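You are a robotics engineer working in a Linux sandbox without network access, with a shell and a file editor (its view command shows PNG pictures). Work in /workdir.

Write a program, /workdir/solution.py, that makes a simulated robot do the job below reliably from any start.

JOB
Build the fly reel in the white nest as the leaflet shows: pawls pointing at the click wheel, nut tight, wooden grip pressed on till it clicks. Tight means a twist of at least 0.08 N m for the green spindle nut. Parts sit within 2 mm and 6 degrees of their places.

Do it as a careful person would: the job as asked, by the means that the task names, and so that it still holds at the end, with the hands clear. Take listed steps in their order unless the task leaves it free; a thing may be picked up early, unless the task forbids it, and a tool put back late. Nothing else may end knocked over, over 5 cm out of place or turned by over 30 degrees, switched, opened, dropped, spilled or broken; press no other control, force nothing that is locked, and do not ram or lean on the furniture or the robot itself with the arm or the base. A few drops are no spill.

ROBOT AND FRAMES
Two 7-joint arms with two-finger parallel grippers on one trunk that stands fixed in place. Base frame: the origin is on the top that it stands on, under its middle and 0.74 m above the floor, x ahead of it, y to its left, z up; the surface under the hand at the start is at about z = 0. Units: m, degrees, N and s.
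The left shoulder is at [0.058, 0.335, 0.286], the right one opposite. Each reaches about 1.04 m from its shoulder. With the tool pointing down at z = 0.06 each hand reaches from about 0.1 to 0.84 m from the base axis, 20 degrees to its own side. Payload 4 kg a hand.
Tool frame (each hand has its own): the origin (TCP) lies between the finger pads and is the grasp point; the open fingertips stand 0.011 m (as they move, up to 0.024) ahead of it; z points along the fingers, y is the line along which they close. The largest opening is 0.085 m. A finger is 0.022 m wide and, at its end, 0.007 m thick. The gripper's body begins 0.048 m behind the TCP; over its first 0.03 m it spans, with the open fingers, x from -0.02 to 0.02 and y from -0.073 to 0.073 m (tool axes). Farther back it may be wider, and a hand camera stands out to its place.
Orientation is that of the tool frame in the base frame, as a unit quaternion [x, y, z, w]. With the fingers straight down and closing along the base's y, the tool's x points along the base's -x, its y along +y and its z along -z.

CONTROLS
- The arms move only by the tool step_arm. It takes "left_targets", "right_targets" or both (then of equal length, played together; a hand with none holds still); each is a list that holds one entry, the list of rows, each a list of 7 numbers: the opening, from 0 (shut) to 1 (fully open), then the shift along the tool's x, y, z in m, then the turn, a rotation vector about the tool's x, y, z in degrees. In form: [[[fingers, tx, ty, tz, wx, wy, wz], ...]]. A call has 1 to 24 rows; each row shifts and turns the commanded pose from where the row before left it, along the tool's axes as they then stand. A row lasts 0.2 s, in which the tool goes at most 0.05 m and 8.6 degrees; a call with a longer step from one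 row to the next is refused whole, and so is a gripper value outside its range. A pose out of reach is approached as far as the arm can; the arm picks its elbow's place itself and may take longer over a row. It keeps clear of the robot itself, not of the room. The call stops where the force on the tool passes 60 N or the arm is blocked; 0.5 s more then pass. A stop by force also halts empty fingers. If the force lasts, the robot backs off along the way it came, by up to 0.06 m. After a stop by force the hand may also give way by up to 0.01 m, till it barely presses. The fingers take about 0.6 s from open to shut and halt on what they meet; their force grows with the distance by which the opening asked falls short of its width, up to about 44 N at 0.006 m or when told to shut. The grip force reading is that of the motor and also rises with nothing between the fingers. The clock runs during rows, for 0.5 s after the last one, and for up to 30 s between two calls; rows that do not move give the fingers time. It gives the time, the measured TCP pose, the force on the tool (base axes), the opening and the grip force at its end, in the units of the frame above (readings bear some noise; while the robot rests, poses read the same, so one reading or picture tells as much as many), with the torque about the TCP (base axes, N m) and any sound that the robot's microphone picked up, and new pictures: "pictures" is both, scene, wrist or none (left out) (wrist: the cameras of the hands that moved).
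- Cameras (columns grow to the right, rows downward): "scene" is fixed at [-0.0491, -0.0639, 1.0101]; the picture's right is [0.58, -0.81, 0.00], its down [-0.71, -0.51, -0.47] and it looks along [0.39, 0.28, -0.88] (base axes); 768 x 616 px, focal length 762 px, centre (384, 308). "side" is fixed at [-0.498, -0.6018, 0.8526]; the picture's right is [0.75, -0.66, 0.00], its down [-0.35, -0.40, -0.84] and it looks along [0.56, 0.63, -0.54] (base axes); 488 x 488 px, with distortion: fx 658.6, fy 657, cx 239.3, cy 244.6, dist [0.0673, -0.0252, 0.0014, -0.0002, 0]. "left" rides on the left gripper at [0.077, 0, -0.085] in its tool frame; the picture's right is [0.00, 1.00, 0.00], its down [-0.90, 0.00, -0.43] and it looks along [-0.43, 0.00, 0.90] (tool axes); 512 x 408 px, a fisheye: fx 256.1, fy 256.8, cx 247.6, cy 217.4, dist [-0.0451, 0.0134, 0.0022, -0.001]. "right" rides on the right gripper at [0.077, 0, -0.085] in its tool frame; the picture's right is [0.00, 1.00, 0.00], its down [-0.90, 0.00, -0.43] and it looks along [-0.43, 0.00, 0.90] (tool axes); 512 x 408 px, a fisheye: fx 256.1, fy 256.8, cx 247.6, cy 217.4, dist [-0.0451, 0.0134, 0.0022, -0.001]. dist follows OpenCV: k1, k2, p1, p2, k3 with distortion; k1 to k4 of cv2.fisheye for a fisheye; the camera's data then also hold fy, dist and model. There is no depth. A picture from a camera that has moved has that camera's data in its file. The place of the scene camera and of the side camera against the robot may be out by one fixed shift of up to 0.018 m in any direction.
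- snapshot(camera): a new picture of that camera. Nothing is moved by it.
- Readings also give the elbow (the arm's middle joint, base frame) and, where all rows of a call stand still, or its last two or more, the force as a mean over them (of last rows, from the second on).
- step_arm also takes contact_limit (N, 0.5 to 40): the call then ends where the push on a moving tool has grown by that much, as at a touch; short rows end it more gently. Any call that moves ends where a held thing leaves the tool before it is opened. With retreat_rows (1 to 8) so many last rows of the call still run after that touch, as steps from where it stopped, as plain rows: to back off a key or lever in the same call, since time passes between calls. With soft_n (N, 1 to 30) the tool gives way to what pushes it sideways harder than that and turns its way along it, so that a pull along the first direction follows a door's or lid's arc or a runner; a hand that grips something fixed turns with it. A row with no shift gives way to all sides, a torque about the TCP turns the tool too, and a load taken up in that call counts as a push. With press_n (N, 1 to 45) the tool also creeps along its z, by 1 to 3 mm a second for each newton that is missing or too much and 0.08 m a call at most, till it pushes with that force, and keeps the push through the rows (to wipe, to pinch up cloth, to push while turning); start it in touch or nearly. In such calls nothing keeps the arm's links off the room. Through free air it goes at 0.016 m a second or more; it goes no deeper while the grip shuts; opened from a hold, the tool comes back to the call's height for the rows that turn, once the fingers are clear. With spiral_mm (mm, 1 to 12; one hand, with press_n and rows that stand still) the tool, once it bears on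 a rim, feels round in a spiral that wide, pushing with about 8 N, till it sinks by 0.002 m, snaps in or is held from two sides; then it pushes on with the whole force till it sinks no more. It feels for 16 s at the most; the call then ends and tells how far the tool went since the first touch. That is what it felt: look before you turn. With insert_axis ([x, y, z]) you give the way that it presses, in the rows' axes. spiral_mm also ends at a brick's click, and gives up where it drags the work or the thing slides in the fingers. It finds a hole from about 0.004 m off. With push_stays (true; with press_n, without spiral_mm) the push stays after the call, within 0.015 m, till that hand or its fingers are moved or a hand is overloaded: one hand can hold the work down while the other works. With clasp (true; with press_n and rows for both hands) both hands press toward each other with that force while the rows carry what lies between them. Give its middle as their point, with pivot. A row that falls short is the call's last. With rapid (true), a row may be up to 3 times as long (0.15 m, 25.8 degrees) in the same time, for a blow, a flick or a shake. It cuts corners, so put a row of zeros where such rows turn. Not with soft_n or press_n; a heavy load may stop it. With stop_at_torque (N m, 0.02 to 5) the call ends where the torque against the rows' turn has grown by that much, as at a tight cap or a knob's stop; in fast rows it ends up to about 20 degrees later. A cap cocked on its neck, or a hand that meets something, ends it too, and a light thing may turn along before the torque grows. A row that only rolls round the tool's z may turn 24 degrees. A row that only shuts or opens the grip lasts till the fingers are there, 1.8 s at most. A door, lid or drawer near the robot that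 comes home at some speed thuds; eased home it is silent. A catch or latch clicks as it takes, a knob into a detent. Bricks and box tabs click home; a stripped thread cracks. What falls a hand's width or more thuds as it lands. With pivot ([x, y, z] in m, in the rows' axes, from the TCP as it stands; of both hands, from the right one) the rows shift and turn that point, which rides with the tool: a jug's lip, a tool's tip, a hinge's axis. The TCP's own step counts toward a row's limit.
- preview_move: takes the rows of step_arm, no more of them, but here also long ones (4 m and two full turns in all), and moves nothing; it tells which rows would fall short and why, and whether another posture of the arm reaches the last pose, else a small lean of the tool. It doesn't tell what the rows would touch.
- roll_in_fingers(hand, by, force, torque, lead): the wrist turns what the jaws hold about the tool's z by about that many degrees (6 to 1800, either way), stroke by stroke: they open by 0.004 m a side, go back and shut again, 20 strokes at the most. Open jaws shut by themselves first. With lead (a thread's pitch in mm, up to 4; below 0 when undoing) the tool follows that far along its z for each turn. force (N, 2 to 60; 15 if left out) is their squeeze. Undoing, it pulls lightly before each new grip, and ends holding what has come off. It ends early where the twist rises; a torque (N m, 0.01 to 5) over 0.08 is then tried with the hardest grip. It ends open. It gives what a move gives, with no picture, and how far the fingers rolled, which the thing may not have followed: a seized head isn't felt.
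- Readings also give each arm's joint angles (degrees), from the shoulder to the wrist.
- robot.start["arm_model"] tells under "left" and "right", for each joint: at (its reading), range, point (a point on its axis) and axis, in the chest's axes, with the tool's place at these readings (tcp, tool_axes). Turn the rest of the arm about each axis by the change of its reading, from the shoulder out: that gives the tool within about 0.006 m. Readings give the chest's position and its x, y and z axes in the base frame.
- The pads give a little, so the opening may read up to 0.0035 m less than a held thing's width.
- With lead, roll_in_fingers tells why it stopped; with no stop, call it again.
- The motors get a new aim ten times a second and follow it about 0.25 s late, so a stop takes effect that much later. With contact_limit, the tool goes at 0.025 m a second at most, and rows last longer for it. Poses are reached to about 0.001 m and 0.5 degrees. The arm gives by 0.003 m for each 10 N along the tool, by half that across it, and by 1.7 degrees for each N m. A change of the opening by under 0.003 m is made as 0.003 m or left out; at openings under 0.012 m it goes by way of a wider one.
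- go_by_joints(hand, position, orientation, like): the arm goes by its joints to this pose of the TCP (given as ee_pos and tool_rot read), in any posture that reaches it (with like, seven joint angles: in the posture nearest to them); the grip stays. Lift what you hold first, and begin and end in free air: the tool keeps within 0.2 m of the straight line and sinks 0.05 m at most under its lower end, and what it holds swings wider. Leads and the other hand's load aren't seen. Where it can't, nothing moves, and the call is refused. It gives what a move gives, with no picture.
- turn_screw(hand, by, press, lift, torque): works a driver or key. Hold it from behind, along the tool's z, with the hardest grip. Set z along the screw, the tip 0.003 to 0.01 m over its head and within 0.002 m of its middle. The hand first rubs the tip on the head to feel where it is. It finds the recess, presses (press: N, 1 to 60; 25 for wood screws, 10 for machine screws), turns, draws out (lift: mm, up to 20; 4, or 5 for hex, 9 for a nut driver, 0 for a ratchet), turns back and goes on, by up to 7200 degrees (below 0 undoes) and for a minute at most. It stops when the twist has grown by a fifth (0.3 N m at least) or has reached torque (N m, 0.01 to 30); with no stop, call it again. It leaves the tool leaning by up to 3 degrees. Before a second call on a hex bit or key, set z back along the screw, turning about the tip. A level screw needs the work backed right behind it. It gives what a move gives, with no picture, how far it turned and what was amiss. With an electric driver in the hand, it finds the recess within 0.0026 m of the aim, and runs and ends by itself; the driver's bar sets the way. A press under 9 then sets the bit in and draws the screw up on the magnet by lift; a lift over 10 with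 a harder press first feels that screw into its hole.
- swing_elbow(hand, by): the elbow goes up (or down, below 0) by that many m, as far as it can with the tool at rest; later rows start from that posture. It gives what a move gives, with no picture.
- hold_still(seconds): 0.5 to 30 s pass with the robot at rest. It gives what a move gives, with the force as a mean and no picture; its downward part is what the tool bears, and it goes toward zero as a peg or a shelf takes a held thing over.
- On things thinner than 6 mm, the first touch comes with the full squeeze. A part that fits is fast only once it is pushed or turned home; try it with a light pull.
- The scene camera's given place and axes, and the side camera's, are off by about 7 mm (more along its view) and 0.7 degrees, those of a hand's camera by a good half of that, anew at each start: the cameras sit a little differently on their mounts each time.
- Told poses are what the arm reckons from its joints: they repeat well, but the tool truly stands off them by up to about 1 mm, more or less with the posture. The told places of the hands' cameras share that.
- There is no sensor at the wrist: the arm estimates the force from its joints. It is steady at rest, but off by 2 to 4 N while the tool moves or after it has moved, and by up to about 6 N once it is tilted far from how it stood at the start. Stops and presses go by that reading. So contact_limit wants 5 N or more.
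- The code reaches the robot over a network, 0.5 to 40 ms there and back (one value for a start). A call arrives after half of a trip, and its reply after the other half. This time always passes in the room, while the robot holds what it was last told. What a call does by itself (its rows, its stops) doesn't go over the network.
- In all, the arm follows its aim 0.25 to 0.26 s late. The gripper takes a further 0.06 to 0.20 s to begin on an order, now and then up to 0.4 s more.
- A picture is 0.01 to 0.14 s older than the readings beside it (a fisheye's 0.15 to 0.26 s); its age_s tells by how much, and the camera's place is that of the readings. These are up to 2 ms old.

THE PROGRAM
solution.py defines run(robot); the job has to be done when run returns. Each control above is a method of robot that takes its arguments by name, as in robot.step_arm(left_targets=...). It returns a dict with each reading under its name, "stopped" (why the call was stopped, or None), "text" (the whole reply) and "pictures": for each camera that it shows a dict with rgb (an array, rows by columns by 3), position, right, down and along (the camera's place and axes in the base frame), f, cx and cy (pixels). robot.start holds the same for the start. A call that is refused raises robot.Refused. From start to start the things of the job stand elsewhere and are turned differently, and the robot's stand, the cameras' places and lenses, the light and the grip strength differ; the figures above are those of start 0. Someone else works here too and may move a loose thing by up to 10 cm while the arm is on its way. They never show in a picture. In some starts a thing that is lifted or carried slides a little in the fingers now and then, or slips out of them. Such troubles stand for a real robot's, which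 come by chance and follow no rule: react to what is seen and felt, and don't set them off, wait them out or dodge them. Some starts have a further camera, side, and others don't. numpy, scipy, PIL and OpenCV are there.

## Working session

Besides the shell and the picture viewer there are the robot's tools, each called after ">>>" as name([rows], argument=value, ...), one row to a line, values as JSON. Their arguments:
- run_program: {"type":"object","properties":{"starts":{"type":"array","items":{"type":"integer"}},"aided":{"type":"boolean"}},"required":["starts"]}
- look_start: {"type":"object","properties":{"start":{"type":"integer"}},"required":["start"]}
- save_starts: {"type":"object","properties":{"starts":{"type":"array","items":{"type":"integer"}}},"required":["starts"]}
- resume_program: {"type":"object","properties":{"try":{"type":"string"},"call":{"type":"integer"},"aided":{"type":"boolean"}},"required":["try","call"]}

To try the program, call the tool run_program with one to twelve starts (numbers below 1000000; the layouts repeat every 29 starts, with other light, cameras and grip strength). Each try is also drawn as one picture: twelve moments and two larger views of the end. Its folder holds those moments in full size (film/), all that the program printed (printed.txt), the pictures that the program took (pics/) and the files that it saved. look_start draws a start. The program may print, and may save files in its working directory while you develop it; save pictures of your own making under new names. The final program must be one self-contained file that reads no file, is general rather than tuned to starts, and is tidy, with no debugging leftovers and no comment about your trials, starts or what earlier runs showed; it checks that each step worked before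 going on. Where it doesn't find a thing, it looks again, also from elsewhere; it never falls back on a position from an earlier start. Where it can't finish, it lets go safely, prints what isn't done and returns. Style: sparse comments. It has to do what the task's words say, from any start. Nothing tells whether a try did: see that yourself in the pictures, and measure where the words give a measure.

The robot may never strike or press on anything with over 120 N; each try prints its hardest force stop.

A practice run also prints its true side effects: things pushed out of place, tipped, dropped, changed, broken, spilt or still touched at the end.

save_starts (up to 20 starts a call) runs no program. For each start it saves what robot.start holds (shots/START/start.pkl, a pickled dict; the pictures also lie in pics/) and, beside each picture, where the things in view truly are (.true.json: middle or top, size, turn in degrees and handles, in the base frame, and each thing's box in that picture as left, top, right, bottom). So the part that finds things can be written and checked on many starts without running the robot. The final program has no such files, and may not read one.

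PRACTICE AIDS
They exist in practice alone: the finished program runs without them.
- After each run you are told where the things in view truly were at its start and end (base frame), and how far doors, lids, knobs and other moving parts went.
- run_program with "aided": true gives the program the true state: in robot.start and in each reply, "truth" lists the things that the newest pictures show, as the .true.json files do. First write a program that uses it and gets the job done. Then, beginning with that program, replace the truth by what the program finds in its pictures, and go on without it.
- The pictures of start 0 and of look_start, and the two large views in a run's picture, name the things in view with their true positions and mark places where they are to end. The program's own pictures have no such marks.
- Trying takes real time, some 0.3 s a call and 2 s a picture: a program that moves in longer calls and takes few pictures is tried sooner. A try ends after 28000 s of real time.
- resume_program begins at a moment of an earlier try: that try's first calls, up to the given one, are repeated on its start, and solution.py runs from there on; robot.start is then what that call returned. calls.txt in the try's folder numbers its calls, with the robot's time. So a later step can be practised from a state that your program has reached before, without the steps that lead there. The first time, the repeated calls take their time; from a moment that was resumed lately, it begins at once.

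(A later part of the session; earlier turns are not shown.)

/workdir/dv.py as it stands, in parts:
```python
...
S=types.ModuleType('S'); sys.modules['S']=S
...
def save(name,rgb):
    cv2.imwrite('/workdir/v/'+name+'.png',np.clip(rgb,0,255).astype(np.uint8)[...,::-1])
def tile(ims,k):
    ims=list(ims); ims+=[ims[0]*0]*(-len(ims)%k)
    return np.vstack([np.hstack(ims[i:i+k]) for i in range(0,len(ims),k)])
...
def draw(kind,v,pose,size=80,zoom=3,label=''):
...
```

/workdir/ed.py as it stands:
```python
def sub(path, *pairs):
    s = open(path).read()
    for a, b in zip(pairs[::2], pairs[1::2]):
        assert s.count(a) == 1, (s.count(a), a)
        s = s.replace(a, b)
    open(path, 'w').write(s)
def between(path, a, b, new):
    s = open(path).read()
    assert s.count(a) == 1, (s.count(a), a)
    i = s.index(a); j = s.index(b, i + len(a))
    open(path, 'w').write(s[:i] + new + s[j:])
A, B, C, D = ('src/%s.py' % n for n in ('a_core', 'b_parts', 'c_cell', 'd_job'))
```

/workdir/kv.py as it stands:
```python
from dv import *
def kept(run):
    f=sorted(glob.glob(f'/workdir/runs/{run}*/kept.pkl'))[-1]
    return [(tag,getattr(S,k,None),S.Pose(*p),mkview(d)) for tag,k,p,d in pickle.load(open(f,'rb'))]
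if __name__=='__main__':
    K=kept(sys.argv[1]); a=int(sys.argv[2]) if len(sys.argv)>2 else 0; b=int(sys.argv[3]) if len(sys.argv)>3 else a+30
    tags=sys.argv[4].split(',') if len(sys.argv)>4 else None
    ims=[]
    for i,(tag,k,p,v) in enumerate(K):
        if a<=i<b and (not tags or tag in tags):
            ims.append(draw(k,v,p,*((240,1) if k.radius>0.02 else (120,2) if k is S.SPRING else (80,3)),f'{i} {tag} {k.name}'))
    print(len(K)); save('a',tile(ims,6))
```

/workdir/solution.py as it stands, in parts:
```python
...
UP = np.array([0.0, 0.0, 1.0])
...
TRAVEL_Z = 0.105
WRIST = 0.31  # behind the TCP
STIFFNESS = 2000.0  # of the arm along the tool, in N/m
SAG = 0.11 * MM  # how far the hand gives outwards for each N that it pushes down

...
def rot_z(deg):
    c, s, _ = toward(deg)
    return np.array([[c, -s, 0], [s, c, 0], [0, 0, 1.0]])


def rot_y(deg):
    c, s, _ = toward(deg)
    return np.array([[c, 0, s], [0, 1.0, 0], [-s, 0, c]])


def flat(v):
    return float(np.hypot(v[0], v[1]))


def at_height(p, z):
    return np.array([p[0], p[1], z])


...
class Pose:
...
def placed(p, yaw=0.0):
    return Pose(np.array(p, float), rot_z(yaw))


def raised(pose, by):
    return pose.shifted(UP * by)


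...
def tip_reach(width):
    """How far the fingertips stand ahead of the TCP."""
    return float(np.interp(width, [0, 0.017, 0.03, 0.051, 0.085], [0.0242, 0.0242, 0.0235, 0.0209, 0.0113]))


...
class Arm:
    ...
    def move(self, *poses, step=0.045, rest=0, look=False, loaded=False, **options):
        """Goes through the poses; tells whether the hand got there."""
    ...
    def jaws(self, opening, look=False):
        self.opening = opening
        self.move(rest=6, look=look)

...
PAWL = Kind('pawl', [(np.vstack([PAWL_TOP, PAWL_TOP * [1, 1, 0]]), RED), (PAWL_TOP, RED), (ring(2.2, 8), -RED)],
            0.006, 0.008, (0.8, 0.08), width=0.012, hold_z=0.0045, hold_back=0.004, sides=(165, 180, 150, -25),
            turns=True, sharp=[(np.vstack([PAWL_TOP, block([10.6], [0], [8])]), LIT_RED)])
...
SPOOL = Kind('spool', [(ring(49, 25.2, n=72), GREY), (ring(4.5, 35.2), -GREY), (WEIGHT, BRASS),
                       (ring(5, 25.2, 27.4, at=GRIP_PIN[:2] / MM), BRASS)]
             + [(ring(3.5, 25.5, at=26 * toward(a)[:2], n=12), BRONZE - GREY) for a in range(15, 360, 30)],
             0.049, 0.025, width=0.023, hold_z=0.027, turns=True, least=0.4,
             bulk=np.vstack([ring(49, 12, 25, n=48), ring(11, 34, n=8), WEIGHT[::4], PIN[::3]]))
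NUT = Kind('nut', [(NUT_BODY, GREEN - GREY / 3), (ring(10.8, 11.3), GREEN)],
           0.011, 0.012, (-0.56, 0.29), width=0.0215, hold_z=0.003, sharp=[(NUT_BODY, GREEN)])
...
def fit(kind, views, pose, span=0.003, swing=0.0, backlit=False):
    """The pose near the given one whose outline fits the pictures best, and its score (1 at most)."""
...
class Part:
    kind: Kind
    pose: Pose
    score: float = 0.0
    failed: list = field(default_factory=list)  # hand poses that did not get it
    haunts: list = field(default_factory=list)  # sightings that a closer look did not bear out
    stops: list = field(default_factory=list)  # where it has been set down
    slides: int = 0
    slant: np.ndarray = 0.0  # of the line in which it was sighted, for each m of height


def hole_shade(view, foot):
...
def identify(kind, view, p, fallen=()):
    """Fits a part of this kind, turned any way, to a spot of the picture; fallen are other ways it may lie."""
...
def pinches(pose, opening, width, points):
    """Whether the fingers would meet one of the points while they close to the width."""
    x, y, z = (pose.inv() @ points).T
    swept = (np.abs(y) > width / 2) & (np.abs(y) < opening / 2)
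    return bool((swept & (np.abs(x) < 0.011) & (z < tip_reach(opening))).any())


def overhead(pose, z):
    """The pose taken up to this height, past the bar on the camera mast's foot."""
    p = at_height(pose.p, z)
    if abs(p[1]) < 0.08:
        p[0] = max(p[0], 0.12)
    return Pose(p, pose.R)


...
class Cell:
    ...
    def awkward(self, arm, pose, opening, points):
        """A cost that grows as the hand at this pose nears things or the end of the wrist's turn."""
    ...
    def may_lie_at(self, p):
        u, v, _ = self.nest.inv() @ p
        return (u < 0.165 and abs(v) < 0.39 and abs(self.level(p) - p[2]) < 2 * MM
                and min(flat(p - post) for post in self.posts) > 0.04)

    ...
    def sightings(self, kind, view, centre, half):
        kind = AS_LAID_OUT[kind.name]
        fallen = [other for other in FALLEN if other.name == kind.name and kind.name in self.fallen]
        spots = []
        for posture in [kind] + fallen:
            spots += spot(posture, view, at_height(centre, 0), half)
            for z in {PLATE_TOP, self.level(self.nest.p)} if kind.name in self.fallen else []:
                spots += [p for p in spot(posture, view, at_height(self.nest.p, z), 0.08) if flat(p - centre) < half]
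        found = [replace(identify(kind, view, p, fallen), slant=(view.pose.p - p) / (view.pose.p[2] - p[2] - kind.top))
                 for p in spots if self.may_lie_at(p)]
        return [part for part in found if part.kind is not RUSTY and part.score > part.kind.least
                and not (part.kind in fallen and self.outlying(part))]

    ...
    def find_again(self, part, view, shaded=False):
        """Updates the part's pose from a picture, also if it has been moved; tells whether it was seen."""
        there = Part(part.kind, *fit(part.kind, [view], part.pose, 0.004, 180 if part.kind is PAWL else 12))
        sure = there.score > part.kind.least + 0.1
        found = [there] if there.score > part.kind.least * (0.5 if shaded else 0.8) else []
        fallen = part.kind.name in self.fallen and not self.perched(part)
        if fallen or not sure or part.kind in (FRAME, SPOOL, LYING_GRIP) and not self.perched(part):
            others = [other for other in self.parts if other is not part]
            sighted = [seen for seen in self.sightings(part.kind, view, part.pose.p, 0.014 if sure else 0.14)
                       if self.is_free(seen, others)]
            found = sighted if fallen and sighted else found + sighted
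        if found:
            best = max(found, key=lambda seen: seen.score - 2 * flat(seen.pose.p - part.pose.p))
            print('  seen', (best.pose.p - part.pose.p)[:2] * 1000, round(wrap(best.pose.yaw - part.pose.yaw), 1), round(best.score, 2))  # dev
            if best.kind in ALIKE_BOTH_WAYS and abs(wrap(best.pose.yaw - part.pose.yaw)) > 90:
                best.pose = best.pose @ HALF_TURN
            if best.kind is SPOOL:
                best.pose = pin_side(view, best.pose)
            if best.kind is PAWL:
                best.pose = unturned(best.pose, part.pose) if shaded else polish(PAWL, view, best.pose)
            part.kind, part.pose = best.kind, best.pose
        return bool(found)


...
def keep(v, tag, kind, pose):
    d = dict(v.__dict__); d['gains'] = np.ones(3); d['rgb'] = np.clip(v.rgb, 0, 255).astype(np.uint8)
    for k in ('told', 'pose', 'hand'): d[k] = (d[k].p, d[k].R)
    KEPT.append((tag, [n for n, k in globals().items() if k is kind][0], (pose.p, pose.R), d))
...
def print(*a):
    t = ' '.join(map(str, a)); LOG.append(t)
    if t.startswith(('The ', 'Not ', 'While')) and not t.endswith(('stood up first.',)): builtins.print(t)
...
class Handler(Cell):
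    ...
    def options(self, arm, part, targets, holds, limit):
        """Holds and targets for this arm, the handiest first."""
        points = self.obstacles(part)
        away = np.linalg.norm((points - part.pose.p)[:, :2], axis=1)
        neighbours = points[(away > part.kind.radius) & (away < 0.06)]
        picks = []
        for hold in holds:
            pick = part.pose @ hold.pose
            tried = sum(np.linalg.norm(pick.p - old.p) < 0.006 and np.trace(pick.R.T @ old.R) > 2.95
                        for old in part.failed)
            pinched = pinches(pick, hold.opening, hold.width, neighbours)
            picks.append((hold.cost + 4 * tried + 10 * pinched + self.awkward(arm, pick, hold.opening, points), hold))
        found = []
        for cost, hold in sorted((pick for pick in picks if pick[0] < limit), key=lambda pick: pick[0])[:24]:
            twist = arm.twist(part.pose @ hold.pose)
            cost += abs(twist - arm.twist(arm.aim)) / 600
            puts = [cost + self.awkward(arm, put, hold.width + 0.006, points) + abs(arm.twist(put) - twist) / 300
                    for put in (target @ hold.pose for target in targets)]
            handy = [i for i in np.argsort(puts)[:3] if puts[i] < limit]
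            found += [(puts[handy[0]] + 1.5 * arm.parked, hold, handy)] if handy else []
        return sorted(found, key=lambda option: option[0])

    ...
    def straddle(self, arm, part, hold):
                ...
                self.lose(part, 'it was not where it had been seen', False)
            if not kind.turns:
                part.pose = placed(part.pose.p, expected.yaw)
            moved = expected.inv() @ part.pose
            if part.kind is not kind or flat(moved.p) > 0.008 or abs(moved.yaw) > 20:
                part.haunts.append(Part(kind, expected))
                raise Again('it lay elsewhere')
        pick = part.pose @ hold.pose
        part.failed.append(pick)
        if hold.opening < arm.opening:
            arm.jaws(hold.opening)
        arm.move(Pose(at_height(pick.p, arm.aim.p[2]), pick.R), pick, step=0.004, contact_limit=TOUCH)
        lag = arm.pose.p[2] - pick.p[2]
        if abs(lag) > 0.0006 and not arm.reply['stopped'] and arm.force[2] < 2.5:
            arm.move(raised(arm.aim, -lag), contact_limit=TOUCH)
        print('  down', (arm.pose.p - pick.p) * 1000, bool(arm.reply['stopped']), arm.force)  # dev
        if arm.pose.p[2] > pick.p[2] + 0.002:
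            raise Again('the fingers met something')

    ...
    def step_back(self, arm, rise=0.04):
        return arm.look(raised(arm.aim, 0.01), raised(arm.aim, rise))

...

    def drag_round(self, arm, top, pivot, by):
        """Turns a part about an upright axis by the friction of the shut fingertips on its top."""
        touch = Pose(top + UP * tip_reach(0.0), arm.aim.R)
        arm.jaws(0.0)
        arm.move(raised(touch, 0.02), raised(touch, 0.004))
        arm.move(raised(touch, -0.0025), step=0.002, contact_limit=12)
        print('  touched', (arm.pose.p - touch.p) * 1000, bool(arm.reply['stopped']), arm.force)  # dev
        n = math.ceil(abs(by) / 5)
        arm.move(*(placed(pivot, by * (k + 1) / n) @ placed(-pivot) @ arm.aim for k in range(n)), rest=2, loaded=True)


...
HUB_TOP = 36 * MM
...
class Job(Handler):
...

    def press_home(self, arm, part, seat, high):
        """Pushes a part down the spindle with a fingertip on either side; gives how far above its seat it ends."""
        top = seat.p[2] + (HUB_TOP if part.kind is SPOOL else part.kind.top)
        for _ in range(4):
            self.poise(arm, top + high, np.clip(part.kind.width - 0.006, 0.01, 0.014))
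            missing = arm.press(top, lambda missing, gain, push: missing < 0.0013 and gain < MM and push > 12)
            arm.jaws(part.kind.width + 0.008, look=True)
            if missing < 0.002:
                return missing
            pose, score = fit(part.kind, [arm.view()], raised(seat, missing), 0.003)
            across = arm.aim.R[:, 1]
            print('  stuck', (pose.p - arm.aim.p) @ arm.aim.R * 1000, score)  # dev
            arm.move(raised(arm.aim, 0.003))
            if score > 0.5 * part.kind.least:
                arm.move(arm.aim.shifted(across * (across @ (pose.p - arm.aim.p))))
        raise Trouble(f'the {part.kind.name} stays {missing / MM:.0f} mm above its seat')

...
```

>>> run_program(starts=[157,161,163,162], aided=true)

```text
start 157: the program ran to its end; ended at 923 s after 505 calls; force stops 0; side effects: none; picture: runs/096_start157/film.png
truly, at the start (base frame, m): fly reel frame middle [0.342, 0.3, 0.031], turned -106.0 degrees; bronze click wheel middle [0.094, 0.013, 0.004], turned 15.0 degrees; red pawl middle [0.248, -0.139, 0.004], turned 141.0 degrees; pawl spring middle [0.156, 0.035, 0.004], turned 139.0 degrees; small spool bearing middle [0.24, 0.347, 0.004], turned 164.0 degrees; red pawl middle [0.083, -0.13, 0.004], turned -137.0 degrees; pawl spring middle [0.273, -0.016, 0.004], turned -180.0 degrees; small spool bearing middle [0.135, 0.12, 0.004], turned -109.0 degrees; brass bearing spacer middle [0.463, 0.137, 0.007], turned -150.0 degrees; fly reel spool middle [0.411, -0.087, 0.02], turned -172.0 degrees; green spindle nut middle [0.181, 0.09, 0.007], turned 26.0 degrees; wooden grip middle [0.237, 0.005, 0.007], turned 46.0 degrees; fly reel leaflet middle [0.585, 0.112, 0.133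], turned -91.0 degrees; knurled rotor nut middle [0.359, -0.227, 0.007], turned -91.0 degrees; winged drag nut middle [0.408, -0.277, 0.01], turned -91.0 degrees; rusty bearing middle [0.289, -0.226, 0.006], turned -91.0 degrees
truly, at the end (base frame, m): fly reel frame middle [0.331, 0.119, 0.037], turned -92.0 degrees; bronze click wheel middle [0.323, 0.12, 0.015], turned 56.0 degrees; red pawl middle [0.324, 0.14, 0.014], turned 89.0 degrees; pawl spring middle [0.328, 0.15, 0.014], turned 88.0 degrees; small spool bearing middle [0.323, 0.119, 0.045], turned 148.0 degrees; red pawl middle [0.322, 0.098, 0.014], turned -89.0 degrees; pawl spring middle [0.318, 0.088, 0.014], turned -93.0 degrees; small spool bearing middle [0.323, 0.119, 0.023], turned -128.0 degrees; brass bearing spacer middle [0.323, 0.119, 0.034], turned -138.0 degrees; fly reel spool middle [0.318, 0.119, 0.063], turned -90.0 degrees; green spindle nut middle [0.181, 0.09, 0.007], turned 26.0 degrees; wooden grip middle [0.237, 0.005, 0.007], turned 46.0 degrees; gear brush middle [0.104, 0.814, 0.045], turned -91.0 degrees; green cleaner flask middle [0.104, 0.87, 0.04], turned -91.0 degrees; care kit case middle [0.286, 0.635, 0.012], turned -91.0 degrees; care kit leaflet middle [0.545, 0.676, 0.133], turned -91.0 degrees
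The click wheel once more: it had to be moved first.
The test drop click wheel 5 []
The click wheel slipped out over its pin.
The test drop pawl 15 [([0.324, 0.14, 0.014], 0)]
The pawl slipped out over its pin.
The test drop pawl 5 [([0.325, 0.141, 0.014], 0), ([0.323, 0.099, 0.014], 0)]
The pawl slipped out over its pin.
The test drop spring 5 [([0.319, 0.092, 0.021], 21)]
The spring slipped out over its pin.
The spring once more: it is not on its pin.
The spring once more: it had to be moved first.
The test drop spring 0 [([0.328, 0.15, 0.014], 0), ([0.319, 0.088, 0.014], 0)]
The spring slipped out over its pin.
The test drop bearing 13 [([0.323, 0.12, 0.061], 9)]
The bearing slipped out over its pin.
The test drop spacer 10 [([0.324, 0.12, 0.034], 0)]
The spacer slipped out over its pin.
The test drop bearing 11 [([0.324, 0.12, 0.06], 13), ([0.324, 0.12, 0.023], 0)]
The bearing slipped out over its pin.
The test turn 1.268676160578668
The test drop spool 3 [([0.32, 0.122, 0.063], 15)]
The spool slipped out over its pin.
Not done: the spool stays 20 mm above its seat. Still to fit: spool, nut, grip
The verdict: 11 seen; frame z 0.037 tilt 0 odd: [('fly reel spool', np.float64(58.0), 0.0, 0), ('green spindle nut', np.float64(156.3), 0, 0), ('wooden grip', np.float64(125.9), 0, 86)]

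start 161: the program ran to its end; ended at 652 s after 265 calls; force stops 0; side effects: none; picture: runs/096_start161/film.png
truly, at the start (base frame, m): fly reel frame middle [0.35, 0.415, 0.031], turned 170.0 degrees; bronze click wheel middle [0.177, 0.075, 0.004], turned -164.0 degrees; red pawl middle [0.268, 0.053, 0.004], turned -133.0 degrees; pawl spring middle [0.199, 0.013, 0.004], turned -84.0 degrees; small spool bearing middle [0.159, 0.375, 0.004], turned -55.0 degrees; red pawl middle [0.115, -0.028, 0.004], turned 119.0 degrees; pawl spring middle [0.446, -0.116, 0.004], turned 120.0 degrees; small spool bearing middle [0.347, 0.299, 0.004], turned 135.0 degrees; brass bearing spacer middle [0.386, 0.281, 0.007], turned -74.0 degrees; fly reel spool middle [0.404, 0.057, 0.02], turned -54.0 degrees; green spindle nut middle [0.118, 0.171, 0.007], turned -89.0 degrees; wooden grip middle [0.269, 0.302, 0.007], turned -54.0 degrees; knurled rotor nut middle [0.417, -0.163, 0.007], turned -84.0 degrees; fly reel leaflet middle [0.588, 0.201, 0.133], turned -83.0 degrees; winged drag nut middle [0.473, -0.207, 0.01], turned -84.0 degrees; rusty bearing middle [0.348, -0.171, 0.006], turned -84.0 degrees
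truly, at the end (base frame, m): fly reel frame middle [0.347, 0.175, 0.037], turned -83.0 degrees; bronze click wheel middle [0.339, 0.175, 0.016], turned -113.0 degrees; red pawl middle [0.341, 0.153, 0.014], turned -82.0 degrees; pawl spring middle [0.199, 0.013, 0.004], turned -84.0 degrees; small spool bearing middle [0.159, 0.375, 0.004], turned -55.0 degrees; red pawl middle [0.334, 0.205, 0.015], turned -156.0 degrees; pawl spring middle [0.446, -0.116, 0.004], turned 120.0 degrees; small spool bearing middle [0.347, 0.299, 0.004], turned 135.0 degrees; brass bearing spacer middle [0.386, 0.281, 0.007], turned -74.0 degrees; fly reel spool middle [0.404, 0.057, 0.02], turned -54.0 degrees; green spindle nut middle [0.118, 0.171, 0.007], turned -89.0 degrees; wooden grip middle [0.269, 0.302, 0.007], turned -54.0 degrees; orange wax stick middle [0.101, 0.865, 0.028], turned -84.0 degrees; care kit leaflet middle [0.489, 0.756, 0.133], turned -84.0 degrees; care kit case middle [0.237, 0.682, 0.012], turned -84.0 degrees
The test drop click wheel 6 []
The click wheel slipped out over its pin.
The test drop pawl 9 [([0.342, 0.154, 0.014], 0)]
The pawl slipped out over its pin.
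The pawl once more: it had to be moved first.
The test drop pawl 0 [([0.341, 0.153, 0.014], 0), ([0.334, 0.205, 0.015], 90)]
The pawl slipped out over its pin.
The pawl once more: it is not on its pin.
The pawl once more: it seemed to lie out of reach.
The pawl once more: it lay elsewhere.
The pawl once more: it lay elsewhere.
The pawl once more: it lay elsewhere.
The pawl once more: it lay elsewhere.
The pawl once more: it could not be gripped.
Not done: the pawl lies out of reach. Still to fit: pawl, spring, spring, bearing, spacer, bearing, spool, nut, grip
The verdict: 11 seen; frame z 0.037 tilt 0 odd: [('pawl spring', np.float64(190.9), 1.0, 0), ('small spool bearing', np.float64(270.5), 0, 0), ('red pawl', np.float64(10.3), 73.0, 90), ('pawl spring', np.float64(280.1), 23.0, 0), ('small spool bearing', np.float64(126.7), 0, 0), ('brass bearing spacer', np.float64(119.9), 0, 0), ('fly reel spool', np.float64(135.5), 29.0, 0), ('green spindle nut', np.float64(228.8), 0, 0), ('wooden grip', np.float64(189.9), 0, 86)]

start 163: the program ran to its end; ended at 716 s after 276 calls; force stops 0; side effects: none; picture: runs/096_start163/film.png
truly, at the start (base frame, m): fly reel frame middle [0.239, 0.301, 0.031], turned -166.0 degrees; bronze click wheel middle [0.243, 0.063, 0.004], turned -96.0 degrees; red pawl middle [0.115, -0.005, 0.004], turned -174.0 degrees; pawl spring middle [0.099, -0.192, 0.004], turned 123.0 degrees; small spool bearing middle [0.212, 0.392, 0.004], turned -120.0 degrees; red pawl middle [0.111, -0.066, 0.004], turned 20.0 degrees; pawl spring middle [0.187, 0.143, 0.004], turned -92.0 degrees; small spool bearing middle [0.455, -0.035, 0.004], turned -6.0 degrees; brass bearing spacer middle [0.212, 0.205, 0.007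], turned 32.0 degrees; fly reel spool middle [0.362, -0.055, 0.02], turned -160.0 degrees; green spindle nut middle [0.095, 0.158, 0.007], turned 75.0 degrees; wooden grip middle [0.27, -0.108, 0.007], turned 89.0 degrees; fly reel leaflet middle [0.616, 0.119, 0.133], turned -86.0 degrees; knurled rotor nut middle [0.409, -0.242, 0.007], turned -86.0 degrees; rusty bearing middle [0.339, -0.248, 0.006], turned -86.0 degrees; winged drag nut middle [0.463, -0.288, 0.01], turned -86.0 degrees
truly, at the end (base frame, m): fly reel frame middle [0.352, 0.1, 0.037], turned -86.0 degrees; bronze click wheel middle [0.344, 0.1, 0.016], turned -95.0 degrees; red pawl middle [0.333, 0.065, 0.014], turned 54.0 degrees; pawl spring middle [0.099, -0.192, 0.004], turned 123.0 degrees; small spool bearing middle [0.212, 0.392, 0.004], turned -120.0 degrees; red pawl middle [0.111, -0.066, 0.004], turned 20.0 degrees; pawl spring middle [0.187, 0.143, 0.004], turned -92.0 degrees; small spool bearing middle [0.455, -0.035, 0.004], turned -6.0 degrees; brass bearing spacer middle [0.212, 0.205, 0.007], turned 32.0 degrees; fly reel spool middle [0.362, -0.055, 0.02], turned -160.0 degrees; green spindle nut middle [0.095, 0.158, 0.007], turned 75.0 degrees; wooden grip middle [0.27, -0.108, 0.007], turned 89.0 degrees; orange wax stick middle [0.13, 0.797, 0.028], turned -86.0 degrees; gear brush middle [0.062, 0.772, 0.045], turned -86.0 degrees; green cleaner flask middle [0.058, 0.827, 0.04], turned -86.0 degrees; yellow grease jar middle [0.066, 0.713, 0.021], turned -86.0 degrees
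The test drop click wheel 5 []
The click wheel slipped out over its pin.
The test drop pawl 3 [([0.329, 0.066, 0.015], 90)]
The pawl slipped out over its pin.
The pawl once more: it is not on its pin.
The pawl once more: it had to be tipped over first.
The pawl once more: it lay elsewhere.
The pawl once more: it lay elsewhere.
The pawl once more: it lay elsewhere.
The pawl once more: it lay elsewhere.
The pawl once more: it could not be gripped.
The pawl once more: it lay elsewhere.
The pawl once more: it lay elsewhere.
The pawl once more: it lay elsewhere.
The pawl once more: it lay elsewhere.
The pawl once more: it could not be gripped.
The pawl once more: it lay elsewhere.
The pawl once more: it lay elsewhere.
The pawl once more: it lay elsewhere.
The pawl once more: it lay elsewhere.
Not done: the pawl could not be fitted. Still to fit: pawl, pawl, spring, spring, bearing, spacer, bearing, spool, nut, grip
The verdict: 11 seen; frame z 0.037 tilt 0 odd: [('red pawl', np.float64(18.2), 40.0, 0), ('pawl spring', np.float64(356.2), 29.0, 0), ('small spool bearing', np.float64(321.5), 0, 0), ('red pawl', np.float64(275.5), 74.0, 0), ('pawl spring', np.float64(159.6), 6.0, 0), ('small spool bearing', np.float64(175.4), 0, 0), ('brass bearing spacer', np.float64(171.2), 0, 0), ('fly reel spool', np.float64(156.9), 74.0, 0), ('green spindle nut', np.float64(262.5), 0, 0), ('wooden grip', np.float64(193.7), 0, 86)]

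start 162: the program ran to its end; ended at 615 s after 263 calls; force stops 0; side effects: none; picture: runs/096_start162/film.png
truly, at the start (base frame, m): fly reel frame middle [0.431, 0.276, 0.031], turned -97.0 degrees; bronze click wheel middle [0.121, 0.049, 0.004], turned 153.0 degrees; red pawl middle [0.147, -0.068, 0.004], turned -81.0 degrees; pawl spring middle [0.506, 0.169, 0.004], turned 40.0 degrees; small spool bearing middle [0.143, -0.009, 0.004], turned 116.0 degrees; red pawl middle [0.162, -0.133, 0.004], turned -127.0 degrees; pawl spring middle [0.227, -0.019, 0.004], turned -150.0 degrees; small spool bearing middle [0.351, 0.164, 0.004], turned 81.0 degrees; brass bearing spacer middle [0.252, 0.102, 0.007], turned 111.0 degrees; fly reel spool middle [0.345, -0.172, 0.02], turned 144.0 degrees; green spindle nut middle [0.133, 0.175, 0.007], turned 30.0 degrees; wooden grip middle [0.212, 0.056, 0.007], turned -150.0 degrees; fly reel leaflet middle [0.625, 0.006, 0.133], turned -96.0 degrees; care kit case middle [0.366, 0.554, 0.012], turned -96.0 degrees; care kit leaflet middle [0.628, 0.569, 0.133], turned -96.0 degrees; knurled rotor nut middle [0.354, -0.311, 0.007], turned -96.0 degrees
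truly, at the end (base frame, m): fly reel frame middle [0.36, 0.036, 0.037], turned -97.0 degrees; bronze click wheel middle [0.352, 0.037, 0.016], turned -157.0 degrees; red pawl middle [0.35, 0.016, 0.014], turned -96.0 degrees; pawl spring middle [0.506, 0.169, 0.004], turned 40.0 degrees; small spool bearing middle [0.143, -0.009, 0.004], turned 116.0 degrees; red pawl middle [0.325, 0.046, 0.014], turned -4.0 degrees; pawl spring middle [0.227, -0.019, 0.004], turned -150.0 degrees; small spool bearing middle [0.351, 0.164, 0.004], turned 81.0 degrees; brass bearing spacer middle [0.252, 0.102, 0.007], turned 111.0 degrees; fly reel spool middle [0.345, -0.172, 0.02], turned 144.0 degrees; green spindle nut middle [0.133, 0.175, 0.007], turned 30.0 degrees; wooden grip middle [0.212, 0.056, 0.007], turned -150.0 degrees; pink swab carton middle [0.187, 0.617, 0.031], turned -96.0 degrees; surf reel spool middle [0.31, -0.608, 0.025], turned -96.0 degrees; scrap tray middle [0.186, -0.597, 0.011], turned -96.0 degrees; white oiler middle [0.179, 0.549, 0.04], turned -96.0 degrees
The test drop click wheel 1 []
The click wheel slipped out over its pin.
The test drop pawl 10 [([0.35, 0.016, 0.014], 0)]
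The pawl slipped out over its pin.
The test drop pawl 2 [([0.35, 0.016, 0.014], 0), ([0.328, 0.052, 0.015], 90)]
The pawl slipped out over its pin.
The pawl once more: it is not on its pin.
The pawl once more: it had to be tipped over first.
The pawl once more: it lay elsewhere.
The pawl once more: it lay elsewhere.
The pawl once more: it lay elsewhere.
The pawl once more: it lay elsewhere.
The pawl once more: it could not be gripped.
The pawl once more: it lay elsewhere.
The pawl once more: it lay elsewhere.
The pawl once more: it lay elsewhere.
The pawl once more: it lay elsewhere.
The pawl once more: it could not be gripped.
The pawl once more: it lay elsewhere.
The pawl once more: it lay elsewhere.
The pawl once more: it lay elsewhere.
The pawl once more: it lay elsewhere.
Not done: the pawl could not be fitted. Still to fit: pawl, spring, spring, bearing, spacer, bearing, spool, nut, grip
The verdict: 11 seen; frame z 0.037 tilt 0 odd: [('pawl spring', np.float64(178.3), 43.0, 0), ('small spool bearing', np.float64(214.9), 0, 0), ('red pawl', np.float64(32.0), 87.0, 180), ('pawl spring', np.float64(120.4), 53.0, 0), ('small spool bearing', np.float64(128.4), 0, 0), ('brass bearing spacer', np.float64(122.3), 0, 0), ('fly reel spool', np.float64(210.1), 119.0, 0), ('green spindle nut', np.float64(265.6), 0, 0), ('wooden grip', np.float64(156.6), 0, 86)]
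```

```bash
cd /workdir && for s in 163 162 161; do echo "## $s"; awk '/is not on its pin/{p=1} p' runs/096_start$s/log.txt | grep -v 'preview\|push\|unwound' | cut -c1-150 | head -32; done; cat > t1.py <<'E'
from kv import *
ims=[]
for run in ('096_start163','096_start162','096_start161'):
    K=kept(run); i0=[i for i,k in enumerate(K) if k[0]=='survey'][0]; n=0
    for i,(tag,k,p,v) in list(enumerate(K))[i0:]:
        if k.name=='pawl' and n<6 and (run.endswith('1') or k is S.PAWL):
            n+=1; ims.append(draw(k,v,p,80,3,f'{i} {tag}'))
save('a',tile(ims,6))
E
python3 t1.py
```

```text
## 163
The pawl once more: it is not on its pin.
== state 3 pawl call 117
stock 10 / 10 [('spoo', 361, -54, 0, 0.94), ('nut', 96, 158, 0, 0.68), ('spac', 213, 205, 0, 0.7), ('pawl', 328, 69, 10, 0.84), ('pawl', 111, -65, 0, 
plan pawl left [262.  -0.  -0.] [262.  -0.  -0.] [ 9.5  0.  38.2] 8 4.0 [  60.   15.   51.  116.   -1.   72. -148.]
  seen [ 1.38 -0.69] -3.0 0.8
  seen [ 0.06 -1.6 ] 0.9 0.71
  down [ 0.27  0.13 -0.2 ] False [ 0.  -0.6 -0.1]
  on edge 21.799999999999997 [1.1 0.3 5. ]
  seen [-4.95  0.98] -26.5 0.74
The pawl once more: it had to be tipped over first.
== state 4 pawl call 146
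plan pawl left [234.  30.  -0.] [210.  30.  -0.] [ 4.15  0.   30.76] 12 8.6 [ 70.  32.  36. 118. -30.  38.  86.]
  seen [-0.32  0.43] 0.5 0.66
  seen [-0.09 -0.7 ] 106.5 0.5
The pawl once more: it lay elsewhere.
== state 5 pawl call 150
plan pawl left [72. -0. -0.] [72. -0. -0.] [ 8.5  0.  38.2] 8 4.0 [ 94.  50.  44. 110.  -7.  43.  73.]
  seen [0.54 1.7 ] -107.8 0.77
The pawl once more: it lay elsewhere.
== state 6 pawl call 154
plan pawl left [235.  45.  -0.] [240.  45.  -0.] [ 7.33  0.   26.19] 12 7.2 [ 92.  54.  82. 116. -58.  70. -56.]
  seen [-1.21 -2.74] 105.6 0.68
The pawl once more: it lay elsewhere.
== state 7 pawl call 158
plan pawl left [70. -0. -0.] [70. -0. -0.] [-8.5  0.  38.2] 8 3.3 [103.  55.  51. 103.   1.  58.  65.]
  seen [1.04 2.78] -106.5 0.8
The pawl once more: it lay elsewhere.
== state 8 pawl call 162
The pawl once more: it could not be gripped.
== state 9 pawl call 162
stock 10 / 10 [('spoo', 361, -55, 0, 0.94), ('nut', 95, 158, 0, 0.69), ('spac', 212, 206, 0, 0.71), ('pawl', 112, -65, 0, 0.68), ('pawl', 334, 67, 10,
plan pawl left [233.  45.  -0.] [240.  45.  -0.] [ 7.33  0.   26.19] 12 8.5 [ 25.  34. -50.  62.  26.  94. -63.]
## 162
The pawl once more: it is not on its pin.
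== state 4 pawl call 126
stock 9 / 9 [('spoo', 345, -172, 0, 0.93), ('nut', 131, 175, 0, 0.71), ('spac', 251, 103, 0, 0.8), ('pawl', 328, 51, 10, 0.92), ('spri', 217, -3, 0, 0
plan pawl right [132.  -0.  -0.] [132.  -0.  -0.] [-9.5  0.  38.2] 8 6.2 [ 10.  54. -78.  79.  52.  87.  97.]
  seen [-0.29 -0.05] -0.9 0.83
  seen [0.14 0.14] -1.5 0.77
  down [ 0.33 -0.26 -0.6 ] False [-1.1  0.2 -0.7]
  on edge 21.900000000000006 [-1.1 -0.3  3.4]
  seen [ -9.58 -10.9 ] 47.0 0.74
The pawl once more: it had to be tipped over first.
== state 5 pawl call 149
plan pawl right [-17.  -0.  -0.] [68. -0. -0.] [-3.86  1.04 26.7 ] 12 5.3 [ 20.  54. -60.  99.  53.  61.  30.]
  seen [ 0.35 -0.16] -1.8 0.72
  seen [-4.08 -0.02] -148.5 0.28
The pawl once more: it lay elsewhere.
== state 6 pawl call 154
plan pawl right [-3. -0. -0.] [-0. -0. -0.] [ 0.   0.  28.7] 12 3.3 [ 40.  43. -22. 102.  23.  40. -93.]
  seen [3.74 0.07] 149.4 0.81
The pawl once more: it lay elsewhere.
== state 7 pawl call 157
plan pawl right [-18.  -0.  -0.] [68. -0. -0.] [-3.86  1.04 26.7 ] 12 5.0 [ 36.  38. -30. 100.  24.  49. -80.]
  seen [-0.51  0.09] -0.8 0.69
  seen [-0.5   0.39] 133.5 0.27
The pawl once more: it lay elsewhere.
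== state 8 pawl call 161
plan pawl right [129.  -0.  -0.] [83. -0. -0.] [-4.   0.  26.7] 12 7.1 [ 40.  43. -22. 102.  23.  40. -93.]
  seen [-0.01 -0.36] -134.7 0.77
The pawl once more: it lay elsewhere.
== state 9 pawl call 165
The pawl once more: it could not be gripped.
== state 10 pawl call 165
stock 9 / 9 [('spoo', 344, -172, 0, 0.93), ('nut', 131, 175, 0, 0.74), ('spac', 251, 103, 0, 0.81), ('pawl', 326, 46, 10, 0.9), ('spri', 217, -3, 0, 0
## 161
The pawl once more: it is not on its pin.
== state 5 pawl call 155
stock 9 / 9 [('spoo', 405, 57, 0, 0.89), ('nut', 118, 171, 0, 0.67), ('spac', 388, 281, 0, 0.63), ('pawl', 332, 204, 10, 0.84), ('spri', 181, 11, 0, 0
The pawl once more: it seemed to lie out of reach.
== state 6 pawl call 172
stock 9 / 9 [('spoo', 404, 57, 0, 0.9), ('nut', 118, 171, 0, 0.69), ('spac', 388, 281, 0, 0.64), ('pawl', 335, 205, 10, 0.86), ('spri', 181, 11, 0, 0.
plan pawl right [155.  30.  -0.] [150.  30.  -0.] [ 4.15  1.19 30.76] 14 11.5 [ 29.  31. -38.  64.  19.  92. -58.]
  seen [-3.16 -0.79] 134.1 0.7
The pawl once more: it lay elsewhere.
== state 7 pawl call 198
plan pawl right [-70.  15.  -0.] [-60.  15.  -0.] [ 1.92  1.19 30.52] 14 17.2 [ 58.  64. -49.  64.  69.  90.  48.]
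  seen [2.57 1.  ] 99.0 0.53
The pawl once more: it lay elsewhere.
== state 8 pawl call 202
plan pawl right [118.  -0.  -0.] [120.  -0.  -0.] [-0.  -7.  26.2] 8 15.2 [  41.   48.  -28.   81.   12.   46. -137.]
  seen [-2.09 -1.32] -95.7 0.73
The pawl once more: it lay elsewhere.
== state 9 pawl call 206
plan pawl right [-67.  15.  -0.] [-60.  15.  -0.] [ 1.92  1.19 30.52] 14 16.9 [ 38.  63. -60.  67.  53.  77.  25.]
  seen [1.17 1.04] 106.8 0.62
The pawl once more: it lay elsewhere.
== state 10 pawl call 210
The pawl once more: it could not be gripped.
== state 11 pawl call 210
stock 9 / 9 [('spoo', 405, 57, 0, 0.87), ('nut', 118, 171, 0, 0.66), ('spac', 388, 281, 0, 0.62), ('pawl', 335, 205, 10, 0.85), ('spri', 181, 11, 0, 0
stock 9 / 9 [('spoo', 404, 57, 0, 0.92), ('nut', 118, 171, 0, 0.66), ('spac', 388, 281, 0, 0.74), ('pawl', 334, 204, 10, 0.86), ('spri', 181, 11, 0, 0
stock 9 / 9 [('spoo', 404, 56, 0, 0.96), ('nut', 121, 171, 0, 0.7), ('spac', 388, 282, 0, 0.74), ('pawl', 332, 204, 10, 0.86), ('spri', 181, 11, 0, 0.
Not done: the pawl lies out of reach. Still to fit: pawl, spring, spring, bearing, spacer, bearing, spool, nut, grip
The verdict: 11 seen; frame z 0.037 tilt 0 odd: [('pawl spring', np.float64(190.9), 1.0, 0), ('small spool bearing', np.float64(270.5), 0, 0), ('red p
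```

View /workdir/v/a.png

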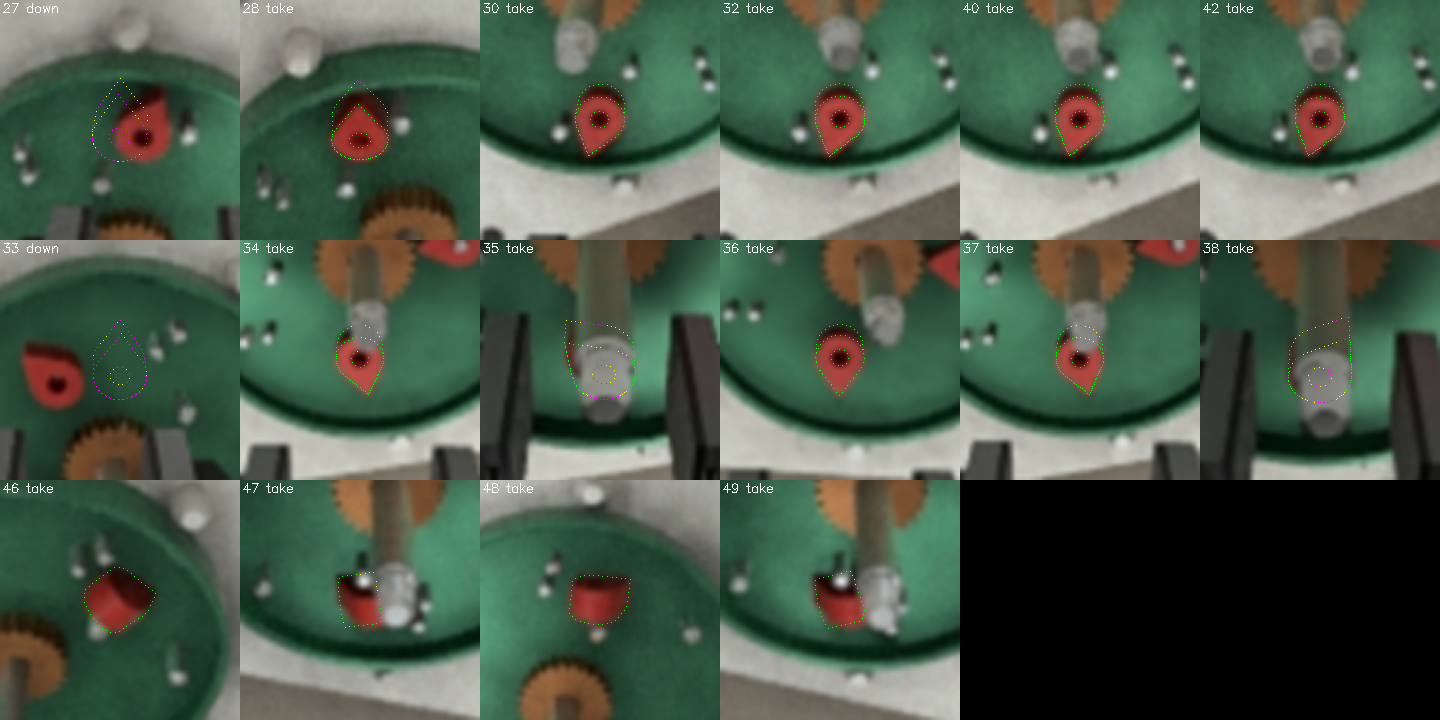

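```bash
cd /workdir && sed -n '/^_lower, _settle/,$p' solution.py > patch_drop.py && python3 - <<'E'
from ed import *
sub(B,'''    slant: np.ndarray = 0.0  # of the line in which it was sighted, for each m of height
''','''    slant: np.ndarray = 0.0  # of the line in which it was sighted, for each m of height
    view: View = None  # in which it was last seen, if it has not been touched since
''')
sub(C,'''        found = [replace(identify(kind, view, p, fallen), slant=(view.pose.p - p) / (view.pose.p[2] - p[2] - kind.top))
                 for p in spots if self.may_lie_at(p)]
''','''        found = [replace(identify(kind, view, p, fallen), view=view,
                         slant=(view.pose.p - p) / (view.pose.p[2] - p[2] - kind.top))
                 for p in spots if self.may_lie_at(p)]
''','''            print('  seen',''','''            unlike = part.kind.name == PAWL.name or best.kind is not part.kind and part.kind.name != NUT.name
            if unlike and part.view and flat(best.pose.p - part.pose.p) < 0.008:
                # From one side, two postures may look alike; the picture before has a say too.
                same = Part(part.kind, *fit(part.kind, [view], part.pose, 0.003, 12))
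                best = max(best, same, key=lambda way: way.score - way.kind.handicap
                           + 0.8 * fit(way.kind, [part.view], way.pose, 0.003, 12)[1])
            print('  seen',''','''            part.kind, part.pose = best.kind, best.pose
''','''            part.kind, part.pose, part.view = best.kind, best.pose, view
''','''def overhead(pose, z):''','''def hidden(pose, p, points):
    """Whether one of the points stands between the camera of a hand at this pose and the place p."""
    sight = pose @ CAMERA - p
    tall = points[points[:, 2] > p[2] + 0.015] - p
    return bool((np.linalg.norm(np.cross(tall, sight), axis=1) < 0.011 * np.linalg.norm(sight)).any())


def overhead(pose, z):''')
sub(A,'''WRIST = 0.31  # behind the TCP
''','''WRIST = 0.31  # behind the TCP
CAMERA = np.array([0.077, 0, -0.085])  # in the hand's axes
''')
sub(D,'''        part.failed.append(pick)
''','''        part.failed.append(pick)
        part.view = None
''','''            pinched = pinches(pick, hold.opening, hold.width, neighbours)
            picks.append((hold.cost + 4 * tried + 10 * pinched + self.awkward(arm, pick, hold.opening, points), hold))
''','''            cost = hold.cost + 4 * tried + 10 * pinches(pick, hold.opening, hold.width, neighbours)
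            cost += 5 * hidden(pick, part.pose.p + UP * part.kind.top, points)
            picks.append((cost + self.awkward(arm, pick, hold.opening, points), hold))
''')
between(D,"    def drag_round(self","\n\nORDER =",'''    def lay_fingers_on(self, arm, top):
        """Sets the shut fingertips on this point of a part, to draw it along by friction."""
        touch = Pose(top + UP * tip_reach(0.0), arm.aim.R)
        arm.jaws(0.0)
        arm.move(raised(touch, 0.02), raised(touch, 0.004))
        arm.move(raised(touch, -0.0025), step=0.002, contact_limit=12)
        print('  touched', (arm.pose.p - touch.p) * 1000, bool(arm.reply['stopped']), arm.force)  # dev

    def drag_round(self, arm, top, pivot, by):
        """Turns a part about an upright axis."""
        self.lay_fingers_on(arm, top)
        n = math.ceil(abs(by) / 5)
        arm.move(*(placed(pivot, by * (k + 1) / n) @ placed(-pivot) @ arm.aim for k in range(n)), rest=2, loaded=True)
''')
sub(D,'''    def press_home(self''','''    def straighten(self, arm, upright):
        """Draws the hub of a spool that is cocked on its bearing over into the spindle's line."""
        view = self.step_back(arm, 0.03)
        tilts = [rot_z(side) @ rot_y(lean) @ rot_z(-side) for side in range(0, 360, 20) for lean in (3, 9, 15)]
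        pose, _ = max((fit(SPOOL, [view], Pose(upright.p, tilt @ upright.R), 0.003, 12) for tilt in tilts),
                      key=lambda found: found[1])
        keep(view, 'cocked', SPOOL, pose); print('  cocked', (pose @ (UP * HUB_TOP) - upright.p) * 1000, _)  # dev
        self.lay_fingers_on(arm, pose @ (UP * (HUB_TOP + 0.002)))
        arm.move(Pose(at_height(upright.p, arm.aim.p[2] - 0.004), arm.aim.R), step=0.0015, rest=2, loaded=True)

    def press_home(self''','''            pose, score = fit(part.kind, [arm.view()], raised(seat, missing), 0.003)
''','''            if part.kind is SPOOL:
                self.straighten(arm, raised(seat, missing))
                continue
            pose, score = fit(part.kind, [arm.view()], raised(seat, missing), 0.003)
''')
E
grep '== state\|stuck\|^  pawl \|regrip' runs/096_start157/log.txt | tail -14; grep -B22 stuck runs/096_start157/log.txt | head -24
```

```text
== state 7 spring call 222
== state 8 spring call 239
== state 9 bearing call 254
== state 10 spacer call 298
== state 11 bearing call 330
== state 12 spool call 365
  regrip [0.11 0.12 0.24] False [-0.5  1.4  2.1] 0.0169
  pawl [15.6, 16.7, 15.3]
  regrip [ 0.48  0.57 -0.06] False [ 1.2 -1.3  3. ] 0.0173
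  pawl [3.9, 3.1, 3.6]
  stuck [ 3.93 -3.98 60.48] 0.32971182395289816
  stuck [ 0.13 -0.19 58.82] 0.2041771726561915
  stuck [-0.19 -0.14 58.33] 0.2081951679438047
  stuck [-0.29 -0.21 60.37] 0.1980958083682822
  pawl [3.9, 3.1, 3.6]
plan spool left [ 9. -0. -0.] [89. -0. -0.] [ 0.    0.   50.88] 23 0.3 [-29.  38. -49. 131.  -4.  21. -86.]
  seen [-0.08 -0.57] -0.4 0.91
  seen [-0.02 -0.38] 0.2 0.8
  down [0.15 0.21 0.22] False [0.9 0.  2.1]
  closed 0.0241 0.7 [ 0.14  0.07 -0.12] -0.2
  carried 0.0241 0.61 [-0.2 -0.  -0. ] -0.0
The test drop spool 3 [([0.32, 0.122, 0.063], 15)]
The spool slipped out over its pin.
    push -0.1 44.5 [-0.18  0.27] [-0.4 -1.6] 14.0 
    push -0.1 40.0 [-0.28  0.57] [ 0.4 -1.9] 14.0 
    push -0.5 36.7 [0.02 0.27] [ 0.4 -1.5] 14.0 
    push -0.5 32.2 [-0.48  0.87] [ 0.5 -1.7] 14.0 
    push -1.4 28.7 [-0.18  0.47] [ 0.9 -1. ] 14.0 
    push -0.9 24.4 [0.22 0.17] [ 0.2 -1.1] 14.0 
    push 5.5 23.0 [ 0.52 -0.43] [ 0.2 -1.8] 14.0 
    push 12.2 22.5 [ 0.02 -1.73] [-2.  -3.3] 14.4 
    push 19.4 21.4 [-1.08 -3.43] [-4.2 -5.2] 14.8 
    push 27.1 20.7 [-1.78 -4.33] [-5.5 -6.6] 14.8 
    push 36.0 20.2 [-2.28 -4.73] [-6.5 -6.6] 15.1 
    push 46.3 20.1 [-3.38 -4.93] [-8.8 -6.6] 13.0 
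    push 53.7 20.0 [-3.38 -5.03] [-8.5 -6. ] 13.0 
  stuck [ 3.93 -3.98 60.48] 0.32971182395289816
    push -0.3 43.8 [-0.43  0.81] [ 0.8 -2.4] 14.0 
```

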